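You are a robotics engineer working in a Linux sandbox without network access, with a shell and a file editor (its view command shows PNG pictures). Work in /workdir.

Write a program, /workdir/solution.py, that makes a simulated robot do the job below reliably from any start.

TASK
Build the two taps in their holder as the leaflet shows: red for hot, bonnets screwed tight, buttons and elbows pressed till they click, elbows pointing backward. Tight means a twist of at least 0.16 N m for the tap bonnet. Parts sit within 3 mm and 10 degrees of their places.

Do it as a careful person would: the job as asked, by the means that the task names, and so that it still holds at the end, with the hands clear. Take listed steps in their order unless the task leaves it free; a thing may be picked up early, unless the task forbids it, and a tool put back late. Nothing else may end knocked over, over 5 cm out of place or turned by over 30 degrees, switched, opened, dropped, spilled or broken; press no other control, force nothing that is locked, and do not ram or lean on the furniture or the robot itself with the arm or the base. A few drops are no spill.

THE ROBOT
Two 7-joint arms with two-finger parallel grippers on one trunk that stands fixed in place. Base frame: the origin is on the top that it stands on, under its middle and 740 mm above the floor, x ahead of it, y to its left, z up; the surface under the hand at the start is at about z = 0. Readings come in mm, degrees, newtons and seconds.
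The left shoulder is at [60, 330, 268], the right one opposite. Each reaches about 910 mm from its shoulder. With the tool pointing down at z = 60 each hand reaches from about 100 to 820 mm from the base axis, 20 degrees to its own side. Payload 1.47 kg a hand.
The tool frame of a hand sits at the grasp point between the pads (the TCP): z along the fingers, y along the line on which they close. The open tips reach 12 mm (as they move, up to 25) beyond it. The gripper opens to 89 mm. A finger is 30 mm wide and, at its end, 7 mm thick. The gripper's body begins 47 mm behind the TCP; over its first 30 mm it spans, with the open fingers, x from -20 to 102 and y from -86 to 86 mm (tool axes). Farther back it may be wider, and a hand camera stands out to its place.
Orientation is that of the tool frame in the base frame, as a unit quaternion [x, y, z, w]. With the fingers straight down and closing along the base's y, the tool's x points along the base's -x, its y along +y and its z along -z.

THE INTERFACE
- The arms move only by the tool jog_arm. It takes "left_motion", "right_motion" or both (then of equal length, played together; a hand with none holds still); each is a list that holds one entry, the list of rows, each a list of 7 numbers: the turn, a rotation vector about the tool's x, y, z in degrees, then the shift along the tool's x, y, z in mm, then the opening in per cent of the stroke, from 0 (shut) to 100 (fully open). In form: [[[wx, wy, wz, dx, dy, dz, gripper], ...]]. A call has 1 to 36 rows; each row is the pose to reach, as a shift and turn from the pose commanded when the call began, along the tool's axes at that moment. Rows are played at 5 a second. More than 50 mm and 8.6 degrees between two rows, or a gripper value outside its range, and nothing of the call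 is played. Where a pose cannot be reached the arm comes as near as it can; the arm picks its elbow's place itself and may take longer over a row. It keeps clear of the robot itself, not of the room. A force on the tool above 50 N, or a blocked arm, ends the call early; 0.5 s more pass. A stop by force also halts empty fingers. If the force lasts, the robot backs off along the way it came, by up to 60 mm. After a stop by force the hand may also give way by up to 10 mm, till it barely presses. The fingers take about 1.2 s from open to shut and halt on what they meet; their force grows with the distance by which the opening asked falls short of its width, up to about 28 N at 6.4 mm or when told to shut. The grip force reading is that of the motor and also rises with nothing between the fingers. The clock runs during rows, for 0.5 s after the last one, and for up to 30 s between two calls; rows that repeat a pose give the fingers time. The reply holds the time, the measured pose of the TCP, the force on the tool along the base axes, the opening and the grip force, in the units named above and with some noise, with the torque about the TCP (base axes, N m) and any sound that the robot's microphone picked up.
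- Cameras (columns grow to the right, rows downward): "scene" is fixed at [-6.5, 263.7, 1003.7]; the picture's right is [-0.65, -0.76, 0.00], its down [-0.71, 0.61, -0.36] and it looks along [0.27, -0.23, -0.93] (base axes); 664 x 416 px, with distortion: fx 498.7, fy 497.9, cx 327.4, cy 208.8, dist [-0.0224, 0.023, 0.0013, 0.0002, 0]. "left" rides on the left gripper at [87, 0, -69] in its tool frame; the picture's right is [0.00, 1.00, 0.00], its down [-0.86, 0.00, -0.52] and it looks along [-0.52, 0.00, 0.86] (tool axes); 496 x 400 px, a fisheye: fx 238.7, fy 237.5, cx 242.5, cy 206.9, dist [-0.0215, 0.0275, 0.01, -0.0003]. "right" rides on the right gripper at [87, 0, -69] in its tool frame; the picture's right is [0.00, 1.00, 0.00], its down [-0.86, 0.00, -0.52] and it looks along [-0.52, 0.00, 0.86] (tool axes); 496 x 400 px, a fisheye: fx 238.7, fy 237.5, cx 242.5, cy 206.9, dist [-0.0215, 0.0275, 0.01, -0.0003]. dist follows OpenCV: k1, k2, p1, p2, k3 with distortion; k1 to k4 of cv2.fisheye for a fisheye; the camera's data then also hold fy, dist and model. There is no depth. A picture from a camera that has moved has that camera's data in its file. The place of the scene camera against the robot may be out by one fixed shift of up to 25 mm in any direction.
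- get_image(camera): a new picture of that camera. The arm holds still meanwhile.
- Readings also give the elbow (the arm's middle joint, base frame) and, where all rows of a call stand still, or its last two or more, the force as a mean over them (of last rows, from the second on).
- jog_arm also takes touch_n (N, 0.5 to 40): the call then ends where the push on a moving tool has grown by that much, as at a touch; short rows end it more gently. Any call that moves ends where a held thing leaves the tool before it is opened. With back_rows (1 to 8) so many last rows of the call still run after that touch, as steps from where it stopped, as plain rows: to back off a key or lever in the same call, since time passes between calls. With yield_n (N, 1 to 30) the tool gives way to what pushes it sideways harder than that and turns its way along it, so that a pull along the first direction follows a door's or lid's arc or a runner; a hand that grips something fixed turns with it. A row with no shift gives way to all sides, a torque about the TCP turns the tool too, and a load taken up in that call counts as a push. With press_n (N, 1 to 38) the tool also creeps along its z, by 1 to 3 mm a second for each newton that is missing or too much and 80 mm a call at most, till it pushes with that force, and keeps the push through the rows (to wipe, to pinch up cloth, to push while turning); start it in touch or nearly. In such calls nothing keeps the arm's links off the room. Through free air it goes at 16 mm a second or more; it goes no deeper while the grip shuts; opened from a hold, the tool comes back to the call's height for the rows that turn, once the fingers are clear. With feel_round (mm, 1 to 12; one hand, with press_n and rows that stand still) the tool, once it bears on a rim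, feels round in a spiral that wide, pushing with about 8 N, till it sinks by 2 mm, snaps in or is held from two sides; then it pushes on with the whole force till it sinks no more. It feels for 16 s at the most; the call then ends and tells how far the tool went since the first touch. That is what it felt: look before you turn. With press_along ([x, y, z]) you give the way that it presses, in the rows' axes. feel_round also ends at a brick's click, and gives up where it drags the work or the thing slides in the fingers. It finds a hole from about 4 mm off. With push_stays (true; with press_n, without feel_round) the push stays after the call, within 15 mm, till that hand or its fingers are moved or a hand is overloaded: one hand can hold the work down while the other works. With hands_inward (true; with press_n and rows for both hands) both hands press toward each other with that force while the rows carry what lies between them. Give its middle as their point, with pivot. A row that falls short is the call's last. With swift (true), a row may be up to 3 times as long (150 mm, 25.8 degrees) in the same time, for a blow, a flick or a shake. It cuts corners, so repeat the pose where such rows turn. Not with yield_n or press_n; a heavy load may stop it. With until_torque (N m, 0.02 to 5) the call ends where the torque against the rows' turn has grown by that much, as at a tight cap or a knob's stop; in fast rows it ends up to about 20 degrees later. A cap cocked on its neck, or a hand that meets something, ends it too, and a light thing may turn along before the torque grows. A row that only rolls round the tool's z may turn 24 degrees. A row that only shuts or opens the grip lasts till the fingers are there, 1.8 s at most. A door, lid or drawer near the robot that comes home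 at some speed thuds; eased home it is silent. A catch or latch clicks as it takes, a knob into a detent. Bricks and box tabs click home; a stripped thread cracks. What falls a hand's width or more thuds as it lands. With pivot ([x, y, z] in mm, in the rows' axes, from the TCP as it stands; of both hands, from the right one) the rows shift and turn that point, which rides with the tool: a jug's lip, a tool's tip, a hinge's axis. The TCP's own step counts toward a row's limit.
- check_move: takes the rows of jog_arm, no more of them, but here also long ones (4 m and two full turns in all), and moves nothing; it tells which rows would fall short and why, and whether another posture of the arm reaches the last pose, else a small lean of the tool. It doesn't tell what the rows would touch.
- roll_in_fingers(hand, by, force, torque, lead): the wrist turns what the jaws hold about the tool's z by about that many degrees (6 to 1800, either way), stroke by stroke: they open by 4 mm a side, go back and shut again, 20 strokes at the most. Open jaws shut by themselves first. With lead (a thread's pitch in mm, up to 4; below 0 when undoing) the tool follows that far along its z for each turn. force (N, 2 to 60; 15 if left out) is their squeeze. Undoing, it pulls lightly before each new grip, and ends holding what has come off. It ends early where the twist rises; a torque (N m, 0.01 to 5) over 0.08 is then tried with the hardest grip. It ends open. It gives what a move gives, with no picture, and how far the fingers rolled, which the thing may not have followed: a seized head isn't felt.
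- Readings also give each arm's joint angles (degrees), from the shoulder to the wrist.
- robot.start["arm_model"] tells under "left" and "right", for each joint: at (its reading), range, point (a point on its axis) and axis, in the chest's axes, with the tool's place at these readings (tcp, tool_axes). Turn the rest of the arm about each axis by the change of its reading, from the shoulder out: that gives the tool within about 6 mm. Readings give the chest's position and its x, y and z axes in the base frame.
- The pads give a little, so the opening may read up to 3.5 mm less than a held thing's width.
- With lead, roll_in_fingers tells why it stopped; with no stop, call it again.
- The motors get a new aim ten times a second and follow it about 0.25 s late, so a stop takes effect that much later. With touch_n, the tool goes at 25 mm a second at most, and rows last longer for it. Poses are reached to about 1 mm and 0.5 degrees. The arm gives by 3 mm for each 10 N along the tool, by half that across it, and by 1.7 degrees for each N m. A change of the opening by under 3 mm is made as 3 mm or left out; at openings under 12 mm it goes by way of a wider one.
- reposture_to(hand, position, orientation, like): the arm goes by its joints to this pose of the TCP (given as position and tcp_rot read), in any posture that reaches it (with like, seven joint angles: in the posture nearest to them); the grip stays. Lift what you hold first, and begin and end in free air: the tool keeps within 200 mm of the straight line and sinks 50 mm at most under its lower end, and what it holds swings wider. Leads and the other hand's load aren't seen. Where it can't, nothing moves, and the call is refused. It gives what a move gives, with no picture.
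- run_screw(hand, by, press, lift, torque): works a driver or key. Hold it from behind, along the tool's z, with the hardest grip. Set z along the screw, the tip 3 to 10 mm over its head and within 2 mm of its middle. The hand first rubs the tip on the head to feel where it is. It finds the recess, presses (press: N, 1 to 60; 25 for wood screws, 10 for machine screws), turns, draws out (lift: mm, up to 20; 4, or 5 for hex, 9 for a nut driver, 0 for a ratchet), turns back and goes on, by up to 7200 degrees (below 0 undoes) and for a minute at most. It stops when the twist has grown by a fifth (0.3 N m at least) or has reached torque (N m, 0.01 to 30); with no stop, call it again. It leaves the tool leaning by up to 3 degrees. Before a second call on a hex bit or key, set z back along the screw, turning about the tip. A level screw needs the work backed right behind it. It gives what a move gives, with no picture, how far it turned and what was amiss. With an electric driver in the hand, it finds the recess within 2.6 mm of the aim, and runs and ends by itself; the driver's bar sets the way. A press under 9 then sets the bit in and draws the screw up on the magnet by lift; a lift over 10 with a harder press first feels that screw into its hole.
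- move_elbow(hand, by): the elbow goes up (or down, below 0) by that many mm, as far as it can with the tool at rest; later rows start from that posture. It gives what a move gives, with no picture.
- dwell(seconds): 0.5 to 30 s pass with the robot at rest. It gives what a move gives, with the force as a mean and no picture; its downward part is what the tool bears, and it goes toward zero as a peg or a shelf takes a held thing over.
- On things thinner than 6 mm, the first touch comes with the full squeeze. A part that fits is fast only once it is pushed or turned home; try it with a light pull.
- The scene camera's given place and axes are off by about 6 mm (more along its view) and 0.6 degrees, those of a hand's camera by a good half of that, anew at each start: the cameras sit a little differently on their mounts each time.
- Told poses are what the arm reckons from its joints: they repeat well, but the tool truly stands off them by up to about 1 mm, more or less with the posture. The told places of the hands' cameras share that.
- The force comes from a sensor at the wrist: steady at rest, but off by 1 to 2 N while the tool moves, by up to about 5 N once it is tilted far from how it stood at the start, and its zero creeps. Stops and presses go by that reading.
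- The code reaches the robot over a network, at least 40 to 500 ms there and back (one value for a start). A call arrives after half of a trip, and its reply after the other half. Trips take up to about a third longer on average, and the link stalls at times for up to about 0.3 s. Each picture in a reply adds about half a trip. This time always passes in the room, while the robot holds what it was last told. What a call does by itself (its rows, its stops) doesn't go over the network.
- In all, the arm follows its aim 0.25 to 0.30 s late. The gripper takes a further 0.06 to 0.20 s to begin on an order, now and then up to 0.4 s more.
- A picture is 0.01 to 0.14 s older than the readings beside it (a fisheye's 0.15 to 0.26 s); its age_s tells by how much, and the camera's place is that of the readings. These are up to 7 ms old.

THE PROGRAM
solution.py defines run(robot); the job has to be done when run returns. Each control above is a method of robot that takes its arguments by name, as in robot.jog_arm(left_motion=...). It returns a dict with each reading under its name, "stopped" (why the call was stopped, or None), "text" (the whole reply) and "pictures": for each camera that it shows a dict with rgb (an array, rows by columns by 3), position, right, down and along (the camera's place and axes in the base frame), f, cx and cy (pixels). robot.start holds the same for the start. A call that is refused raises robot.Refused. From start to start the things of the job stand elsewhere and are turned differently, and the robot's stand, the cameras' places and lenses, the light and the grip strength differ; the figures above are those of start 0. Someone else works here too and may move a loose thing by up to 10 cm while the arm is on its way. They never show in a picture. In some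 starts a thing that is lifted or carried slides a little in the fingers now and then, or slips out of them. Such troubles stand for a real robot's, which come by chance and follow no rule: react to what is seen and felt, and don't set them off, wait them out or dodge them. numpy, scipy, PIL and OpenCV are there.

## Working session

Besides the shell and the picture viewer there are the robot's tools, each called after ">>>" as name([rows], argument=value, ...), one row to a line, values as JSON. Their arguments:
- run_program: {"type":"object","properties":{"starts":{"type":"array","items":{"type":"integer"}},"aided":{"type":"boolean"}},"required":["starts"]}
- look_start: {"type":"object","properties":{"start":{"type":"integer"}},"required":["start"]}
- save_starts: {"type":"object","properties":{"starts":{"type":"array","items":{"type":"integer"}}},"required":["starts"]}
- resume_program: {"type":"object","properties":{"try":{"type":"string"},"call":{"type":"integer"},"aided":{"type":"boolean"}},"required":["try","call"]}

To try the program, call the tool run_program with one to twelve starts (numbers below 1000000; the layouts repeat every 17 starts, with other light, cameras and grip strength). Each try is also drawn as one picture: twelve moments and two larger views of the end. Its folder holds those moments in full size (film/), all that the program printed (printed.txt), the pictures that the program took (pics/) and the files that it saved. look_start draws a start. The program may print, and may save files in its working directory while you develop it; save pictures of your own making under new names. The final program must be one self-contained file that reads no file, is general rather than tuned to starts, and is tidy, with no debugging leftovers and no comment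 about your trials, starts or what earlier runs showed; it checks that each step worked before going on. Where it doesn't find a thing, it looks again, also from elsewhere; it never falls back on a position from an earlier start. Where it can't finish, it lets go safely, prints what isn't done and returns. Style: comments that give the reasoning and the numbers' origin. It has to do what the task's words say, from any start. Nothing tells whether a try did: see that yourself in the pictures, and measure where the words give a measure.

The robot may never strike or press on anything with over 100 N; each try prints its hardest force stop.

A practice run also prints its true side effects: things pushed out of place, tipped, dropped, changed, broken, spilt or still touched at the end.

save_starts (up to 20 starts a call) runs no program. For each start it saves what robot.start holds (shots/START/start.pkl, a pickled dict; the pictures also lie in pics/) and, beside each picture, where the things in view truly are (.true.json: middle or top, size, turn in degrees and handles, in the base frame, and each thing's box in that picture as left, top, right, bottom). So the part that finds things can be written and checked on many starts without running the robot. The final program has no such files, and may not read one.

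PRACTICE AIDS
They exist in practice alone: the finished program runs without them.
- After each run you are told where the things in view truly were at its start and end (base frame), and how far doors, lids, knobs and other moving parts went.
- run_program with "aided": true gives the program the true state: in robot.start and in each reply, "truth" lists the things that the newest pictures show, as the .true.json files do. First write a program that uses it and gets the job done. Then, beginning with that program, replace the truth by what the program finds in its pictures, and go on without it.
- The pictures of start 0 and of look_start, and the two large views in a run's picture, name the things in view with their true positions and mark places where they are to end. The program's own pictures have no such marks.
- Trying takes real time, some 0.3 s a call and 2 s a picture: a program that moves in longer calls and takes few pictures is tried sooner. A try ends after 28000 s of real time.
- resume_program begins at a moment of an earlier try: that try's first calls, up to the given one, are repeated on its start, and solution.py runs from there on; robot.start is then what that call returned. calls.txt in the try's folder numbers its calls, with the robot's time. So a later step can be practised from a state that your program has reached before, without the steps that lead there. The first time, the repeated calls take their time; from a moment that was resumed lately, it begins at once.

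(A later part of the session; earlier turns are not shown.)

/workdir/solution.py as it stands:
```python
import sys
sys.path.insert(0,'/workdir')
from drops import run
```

```bash
cd /workdir; cat drops.py; cat dev.py; cat build.sh
```

```text
"""Test only: the real job, but the fingers are opened in mid-carry for one part of each kind."""
import dev
from dev import *
def run(robot):
    rng=np.random.default_rng(int(abs(robot.start['left_position'][0]*1000+robot.start['pictures']['left']['rgb'].sum()))%2**31)
    todo={(k,rng.choice(list(SIDES))) for k in ('seal','plunger','spring','washer','bonnet','button','elbow')}|({('block','white')} if rng.random()<.34 else set())
    now=[None]; fit,creep=Job.fit,Arm.creep
    def fit2(job,kind,tp): now[0]=(kind,tp); return fit(job,kind,tp)
    def creep2(arm,route):
        if now[0] not in todo or len(route)<8: return creep(arm,route)
        todo.discard(now[0]); k=int(rng.integers(2,len(route)-4))
        if not creep(arm,route[:k]): return False
        arm.opening=arm.width+12; log('DROP',now[0],arm.pose[:3,3]); arm.move(*arm.forward(route[k:k+4])[0],step=25); arm.fingers(0)
        raise Trouble('dropped')
    Job.fit,Arm.creep=fit2,creep2
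    import builtins; p=builtins.print
    tap.print=lambda *a,**k: None if 'dropped' in a[0] else p(*a,**k)
    dev.run(robot)
"""Development harness: logs to log.txt, compares with truth, saves state for resuming."""
import sys,pickle,time,copy,traceback,glob,os,functools
import tap
from tap import *
np.set_printoptions(precision=1,suppress=True,linewidth=220)
class G: n=0; t=0; truth=[]; job=None; shots=[]; f=None; reply={}
def log(*a):
    if G.f is None: G.f=open('log.txt','w')
    print(f'{G.n:4d}',*a,file=G.f,flush=True)
class Proxy:
    def __init__(s,r): s._r=r; s.start=r.start; s.Refused=r.Refused
    def __getattr__(s,k):
        f=getattr(s._r,k)
        def call(**kw):
            G.n+=1
            try: r=f(**kw)
            except s.Refused as e: log('REFUSED',k,str(e)[:200]); raise
            G.t=r.get('t',G.t); G.reply=r
            if r.get('truth'): t=r['truth']; G.truth=t.get('things',t) if isinstance(t,dict) else t
            if r.get('stopped') or r.get('heard'):
                side='left' if 'left_motion' in kw or kw.get('hand')=='left' else 'right'
                log('   *',k,(r.get('stopped') or '')[:70],r.get('heard') or '',r.get(side+'_contact_force'))
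            return r
        return call
def true(kind,p):
    c=[t for t in G.truth if kind in t['name']]
    return min(c,key=lambda t:np.linalg.norm(np.array(t['centre'])-p)) if c else None
def centre(part):
    z={'plunger':23,'bonnet':12,'block':28,'elbow':13.5}.get(part.kind,part.shape.middle[2])
    return placed(part.T,np.array([22.5*(part.kind=='block')+8*(part.kind=='elbow'),0,z]))
def vs(part,R=np.eye(3)):
    t=true(part.kind,part.middle)
    return '' if t is None else f"true-est {(np.array(t['centre'])-centre(part))@R} tilt {t['tilt']}/{np.degrees(np.arccos(part.T[2,2].clip(-1,1))):.0f}"
def wrapf(owner,name,after=None,before=None):
    f=getattr(owner,name)
    @functools.wraps(f)
    def g(*a,**k):
        if before: before(*a,**k)
        try: r=f(*a,**k)
        except Exception as e:
            if not getattr(e,'told',0): e.told=1; log('TROUBLE in',name,e if isinstance(e,Trouble) else traceback.format_exc())
            raise
        if after: after(r,*a,**k)
        return r
    setattr(owner,name,g)
lean=lambda T:round(np.degrees(np.arcsin(T[2,0].clip(-1,1))))
def shot_after(r,s,*a):
    m=copy.copy(s); m.rgb=None; m.n=G.n; s.n=G.n; G.shots.append(m)
Part.__getstate__=lambda s:{k:v for k,v in s.__dict__.items() if k!='shape'}
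def _set(s,d): s.__dict__.update(d); s.shape=SHAPES[s.kind]
Part.__setstate__=_set
def save(job,kind,tap_):
    k=len(job.done); log(f'==== {k} {kind} {tap_} t{G.t:.0f} cpu{time.process_time():.0f}')
    b=copy.copy(job.bench); b.fixed=None
    if not os.path.exists('clutter.pkl'): pickle.dump([c.astype(np.float32) for c in b.clutter],open('clutter.pkl','wb'))
    b.clutter=None
    arms=[{a:v for a,v in A.__dict__.items() if a not in('robot','other')} for A in job.arms]
    pickle.dump((G.n,b,arms,{a:v for a,v in job.__dict__.items() if a not in('robot','arms','bench')}),open(f'state{k:02d}.pkl','wb'))
    pickle.dump(G.shots,open('shots.pkl','wb'))
def load(folder,k,robot=None):
    n,b,arms,rest=pickle.load(open(f'{folder}/state{k:02d}.pkl','rb'))
    job=Job.__new__(Job); job.doubted=np.zeros(3); job.__dict__.update(rest); job.robot=robot; job.arms=[]
    for d in arms:
        A=Arm.__new__(Arm); A.__dict__.update(d); A.robot=robot; job.arms.append(A)
    job.arms[0].other,job.arms[1].other=job.arms[::-1]
    job.clicks=[]
    for a in job.arms: a.clicks=job.clicks; a.barred=[]; a.resting=(np.r_[a.body(a.rest_q[None])[0],placed(a.rest,HAND_BALLS[:,:3])][None],np.r_[BODY[:,4],HAND_BALLS[:,3]])
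    fresh=Bench(job.arms)
    for a,v in fresh.__dict__.items(): b.__dict__.setdefault(a,v)
    b.fixed=fresh.fixed; b.clutter=[c.astype(float) for c in pickle.load(open(f'{folder}/clutter.pkl','rb'))]; job.bench=b
    if len(b.clutter)==7: b.clutter[3]=b.clutter[3][b.clutter[3][:,1]>b.holder[1,3]+225]
    c=b.clutter[0]
    if len(b.clutter)<5:
        m,size,ang=cv2.minAreaRect(c[:,:2].astype(np.float32)); u=turn(Z,ang+90*(size[1]>size[0]))[:2,0]
        b.clutter[0]=c[np.abs((c[:,:2]-m)@u)<215.5]
    return n,job
def shots(folder,a=0,b=10**9):
    out=[]
    files=sorted((f for f in glob.glob(f'{folder}/pics/*.png') if not os.path.basename(f).startswith('000')),key=lambda f:int(os.path.basename(f).split('_')[0]))
    meta=pickle.load(open(f'{folder}/shots.pkl','rb'))
    for s,f in zip(meta,files[len(files)-len(meta):]):
        if a<=s.n<=b:
            s.rgb=cv2.imread(f)[...,::-1].astype(np.float32); out.append(s)
    return out
def hook():
    wrapf(Shot,'__init__',shot_after)
    wrapf(Job,'fit',before=save)
    wrapf(Arm,'reposture',lambda r,A,q:r or log('   repost failed',A.side,A.q.round(),q.round()))
    wrapf(Arm,'travel')
    wrapf(Arm,'move',lambda r,A,*p,**k:r=='fell short' and log('   fell short',A.side,(np.linalg.inv(p[-1])@A.pose)[:3,3],'at',A.pose[:3,3],A.q.round()))
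    wrapf(tap,'calibrate',lambda r,arm,sh:log('cal',arm.side,len(sh),arm.mount,arm.holder[:3,3]))
    wrapf(tap,'survey',lambda r,arms,b:log('found',sorted((p.kind[:4]+p.colour[0]) for p in b.loose),[round(float(s.score),2) for s in b.specks if s.score>.2]))
    wrapf(tap,'look_round',lambda r,arm,b,p,d,c,R:len(r)<c and log(' views',len(r),'of',c))
    wrapf(tap,'inspect',lambda r,arm,b,p,R:log(' inspect',arm.side,p.kind,p.middle,'GONE' if r is None else f'score {r.score:.2f} moved {r.middle-p.middle} {vs(r)}'))
    wrapf(tap,'search',lambda r,arms,b,p:log(' search',p,[(q.kind,q.middle.round()) for q in b.loose]))
    wrapf(tap,'pick',lambda r,arm,g:log(' picked',arm.side,'lean',lean(g.pick),'w',round(g.worth,1),'width',arm.width,'grip at',placed(g.held,np.mean(GRIPS[g.part.kind][:2])*Z)))
    wrapf(tap,'put_down',lambda r,arm,g,T,room:log(' put down',T[:3,3]))
    wrapf(tap,'has_slid',lambda r,arm,g:log(' in hand',r,'w',arm.width,'lean',lean(arm.pose),vs(Part(g.part.kind,g.part.colour,arm.pose@g.held),arm.pose[:3,:3])))
    def at_let(arm,g):
        T=np.linalg.inv(arm.holder)@arm.pose@g.held; log(' let go at',T[:3,3],'F',arm.force,'w',arm.width)
    wrapf(tap,'let_go',before=at_let)
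    for n in('insert','carry','find','upright'): wrapf(tap,n)
    wrapf(Job,'sits',lambda r,job,k,t:r is None and log(' NOT SEATED'))
    wrapf(tap,'press',lambda r,arm,T,m,room:log(' press',arm.clicks,arm.force))
    def looked(r,job,kind,tp):
        p=r; H=np.linalg.inv(job.arm.holder); T=None if p is None else H@p.T
        log(' look',kind,'block',job.block[:3,3],rotvec(job.block[:3,:3]),'part',None if p is None else f'{T[:3,3]} rot {rotvec(T[:3,:3])} score {p.score:.2f} {vs(p)}','stem',job.stems.get(tp) if kind in('plunger','spring','washer') else '')
    wrapf(Job,'look',looked)
    wrapf(Job,'screw',lambda r,job,tp,h:log(' screwed',r))
    wrapf(Job,'aim_elbow',lambda r,job,tp,spin:log(' turned elbow',round(spin)))
def finish():
    log(f'END t{G.t:.0f} cpu{time.process_time():.0f}'); pickle.dump(G.shots,open('shots.pkl','wb'))
def run(robot):
    hook()
    try: tap.run(Proxy(robot))
    except Exception: log(traceback.format_exc()); print('CRASH',traceback.format_exc()[-150:])
    finish()
def resume(robot,folder,k,last=15):
    hook(); robot=Proxy(robot); G.n,job=load('/workdir/runs/'+folder,k,robot)
    try:
        for step in STEPS[k:last]: job.fit(*step)
        print('done')
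    except Trouble as e: print('Stopped',e)
    except Exception: log(traceback.format_exc()); print('CRASH',traceback.format_exc()[-150:])
    try: job.clear_hands()
    finally: finish()
def resume_any(robot,folder,k,last=15):
    """Resumes in the middle of step k, with the state from its beginning and the arms as they now stand."""
    hook(); robot=Proxy(robot); G.n,job=load('/workdir/runs/'+folder,k,robot)
    for a in job.arms:
        a.read(dict(robot.start,stopped=None)); a.aim=a.pose; a.opening=a.width if a.width>3 else 0.0
        a.parked=np.linalg.norm(a.pose[:3,3]-a.rest[:3,3])<10
    log([(a.side,a.parked,a.width) for a in job.arms])
    try:
        for step in STEPS[k:last]: job.fit(*step)
        print('done')
    except Trouble as e: print('Stopped',e)
    except Exception: log(traceback.format_exc()); print('CRASH',traceback.format_exc()[-150:])
    try: job.clear_hands()
    finally: finish()
#!/bin/bash
cd /workdir; cat src/*.py > tap.py; python3 -m py_compile tap.py
```

```bash
cd /workdir; ./build.sh; cp solution.py sol_drops.py; cp tap.py solution.py; grep -n -E "DROP|TROUBLE|\*|====|search|short|repost" runs/044_start348/log.txt | cut -c1-200 | head -90; ls runs/044_start348 runs/044_start348/film
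```

```text
4: 166 ==== 0 block white t189 cpu30
10: 215 ==== 1 seal red t274 cpu34
14: 249    * jog_arm stopped in row 6 (left hand): the force on the tool changed by as much  [-0.5, -0.2, 0.4]
15: 252    * jog_arm stopped in row 6 (left hand): the force on the tool changed by as much  [-0.4, -0.3, 0.4]
18: 268 ==== 2 seal blue t340 cpu40
21: 293 DROP ('seal', 'blue') [363.2   0.7 102.7]
22: 296 TROUBLE in travel dropped
24: 321  search [319.4  -9.2  78.7] [('washer', array([364., 218.,  15.])), ('plunger', array([404., 428.,  13.])), ('elbow', array([ 504., -263.,   10.])), ('button', array([295., 387.,   7.])), ('el
30: 369 ==== 3 plunger red t469 cpu50
33: 397 DROP ('plunger', 'red') [414.2 347.2 112.1]
34: 400 TROUBLE in travel dropped
36: 424  search [415.8 309.8  55.5] [('elbow', array([ 504., -263.,   10.])), ('elbow', array([ 337., -263.,   10.])), ('bonnet', array([ 427., -238.,   12.])), ('bonnet', array([ 249., -257.,   12.])
42: 472 ==== 4 plunger blue t609 cpu67
48: 522 ==== 5 spring red t670 cpu71
54: 574 ==== 6 spring blue t739 cpu74
57: 599 DROP ('spring', 'blue') [337.5  93.7 103.1]
58: 602 TROUBLE in travel dropped
63: 676  search [325.8  62.  103.5] [('elbow', array([ 504., -263.,   10.])), ('elbow', array([ 337., -263.,   10.])), ('bonnet', array([ 427., -238.,   12.])), ('bonnet', array([ 249., -257.,   12.])
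72: 805  search [ 160.  -150.5    6. ] [('elbow', array([ 504., -263.,   10.])), ('bonnet', array([ 427., -238.,   12.])), ('button', array([294., 388.,   7.])), ('washer', array([367., 279.,  15.])),
78: 858 ==== 7 washer red t1130 cpu116
81: 881 DROP ('washer', 'red') [370.4 213.4  65.3]
82: 884 TROUBLE in travel dropped
89: 935 ==== 8 washer blue t1224 cpu122
92: 958    fell short left [-2.  -3.1 -6. ] at [370.  176.7  38.6] [  24.   -0.    2.  155.    0.   25. -148.]
93: 960    fell short left [2.2 2.7 5.5] at [367.4 179.2  63.1] [  24.   -6.    2.  155.    0.   31. -148.]
94: 960 TROUBLE in pick the fingers shut to 6.8 mm, which is not the washer
100:1019 ==== 9 bonnet red t1335 cpu128
106:1080    * roll_in_fingers the twist at the wrist rose to the torque asked for  [0.0, 0.4, 0.5]
109:1093 ==== 10 bonnet blue t1566 cpu131
112:1123 DROP ('bonnet', 'blue') [359.7 -63.2  80. ]
113:1126 TROUBLE in travel dropped
115:1149  search [325.6 -32.1 104.9] [('button', array([294., 388.,   7.])), ('elbow', array([ 332., -258.,   10.])), ('elbow', array([ 503., -263.,   10.])), ('button', array([467.,  95.,   7.])), ('
120:1194 REFUSED reposture_to it found no way there; nothing moved
121:1194    repost failed right [-43. -35.  -1. 132.  -1.  84. -89.] [ 27. -67.  50. 175.  49.  70. 102.]
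122:1196 REFUSED reposture_to it found no way there; nothing moved
123:1196    repost failed right [ -2. -62.  24. 155.  24.  87.  10.] [ 27. -67.  50. 175.  49.  70. 102.]
124:1198 REFUSED reposture_to it found no way there; nothing moved
125:1198    repost failed right [  0. -62.  28. 148.  28.  92.  26.] [ 27. -67.  50. 175.  49.  70. 102.]
126:1198 TROUBLE in travel the right arm finds no way to [ 140. -147.   98.]
131:1260    * jog_arm stopped in row 12 (right hand): the force on the tool changed by as mu  [0.3, 0.3, -0.1]
134:1289    * roll_in_fingers the twist at the wrist rose to the torque asked for  [0.3, 0.5, 0.0]
137:1304 ==== 11 button red t1994 cpu170
143:1363    * jog_arm  snap [-2.0, 1.8, 9.7]
146:1375 ==== 12 button blue t2093 cpu172
149:1407 DROP ('button', 'blue') [361.   96.3 113.5]
150:1410 TROUBLE in travel dropped
152:1434  search [342.3  53.6 108.9] [('elbow', array([ 332., -258.,   10.])), ('elbow', array([ 503., -263.,   10.])), ('button', array([333., 105.,  17.]))]
162:1550    * jog_arm  snap [0.0, -0.4, 9.5]
165:1562 ==== 13 elbow red t2345 cpu196
174:1669    * jog_arm stopped in row 12 (right hand): the force on the tool changed by as mu  [0.0, -0.1, 1.5]
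175:1681    * jog_arm  snap [-1.4, -2.2, 23.2]
178:1697 ==== 14 elbow blue t2507 cpu203
182:1746 DROP ('elbow', 'blue') [ 337.1 -122.8   71.9]
183:1749 TROUBLE in travel dropped
185:1772  search [323.2 -75.8  56.8] [('elbow', array([ 305., -125.,   10.]))]
193:1858    * jog_arm stopped in row 12 (right hand): the force on the tool changed by as mu  [0.4, 0.1, 1.5]
194:1868    * jog_arm  snap [-1.5, -3.1, 22.8]
runs/044_start348:
calls.txt
clutter.pkl
film
film.png
log.txt
pics
printed.txt
shots.pkl
solution.py
state00.pkl
state01.pkl
state02.pkl
state03.pkl
state04.pkl
state05.pkl
state06.pkl
state07.pkl
state08.pkl
state09.pkl
state10.pkl
state11.pkl
state12.pkl
state13.pkl
state14.pkl

runs/044_start348/film:
00_0s.png
01_53s.png
02_143s.png
03_258s.png
04_395s.png
05_613s.png
06_939s.png
07_1159s.png
08_1430s.png
09_1813s.png
10_2475s.png
11_2766s.png
```

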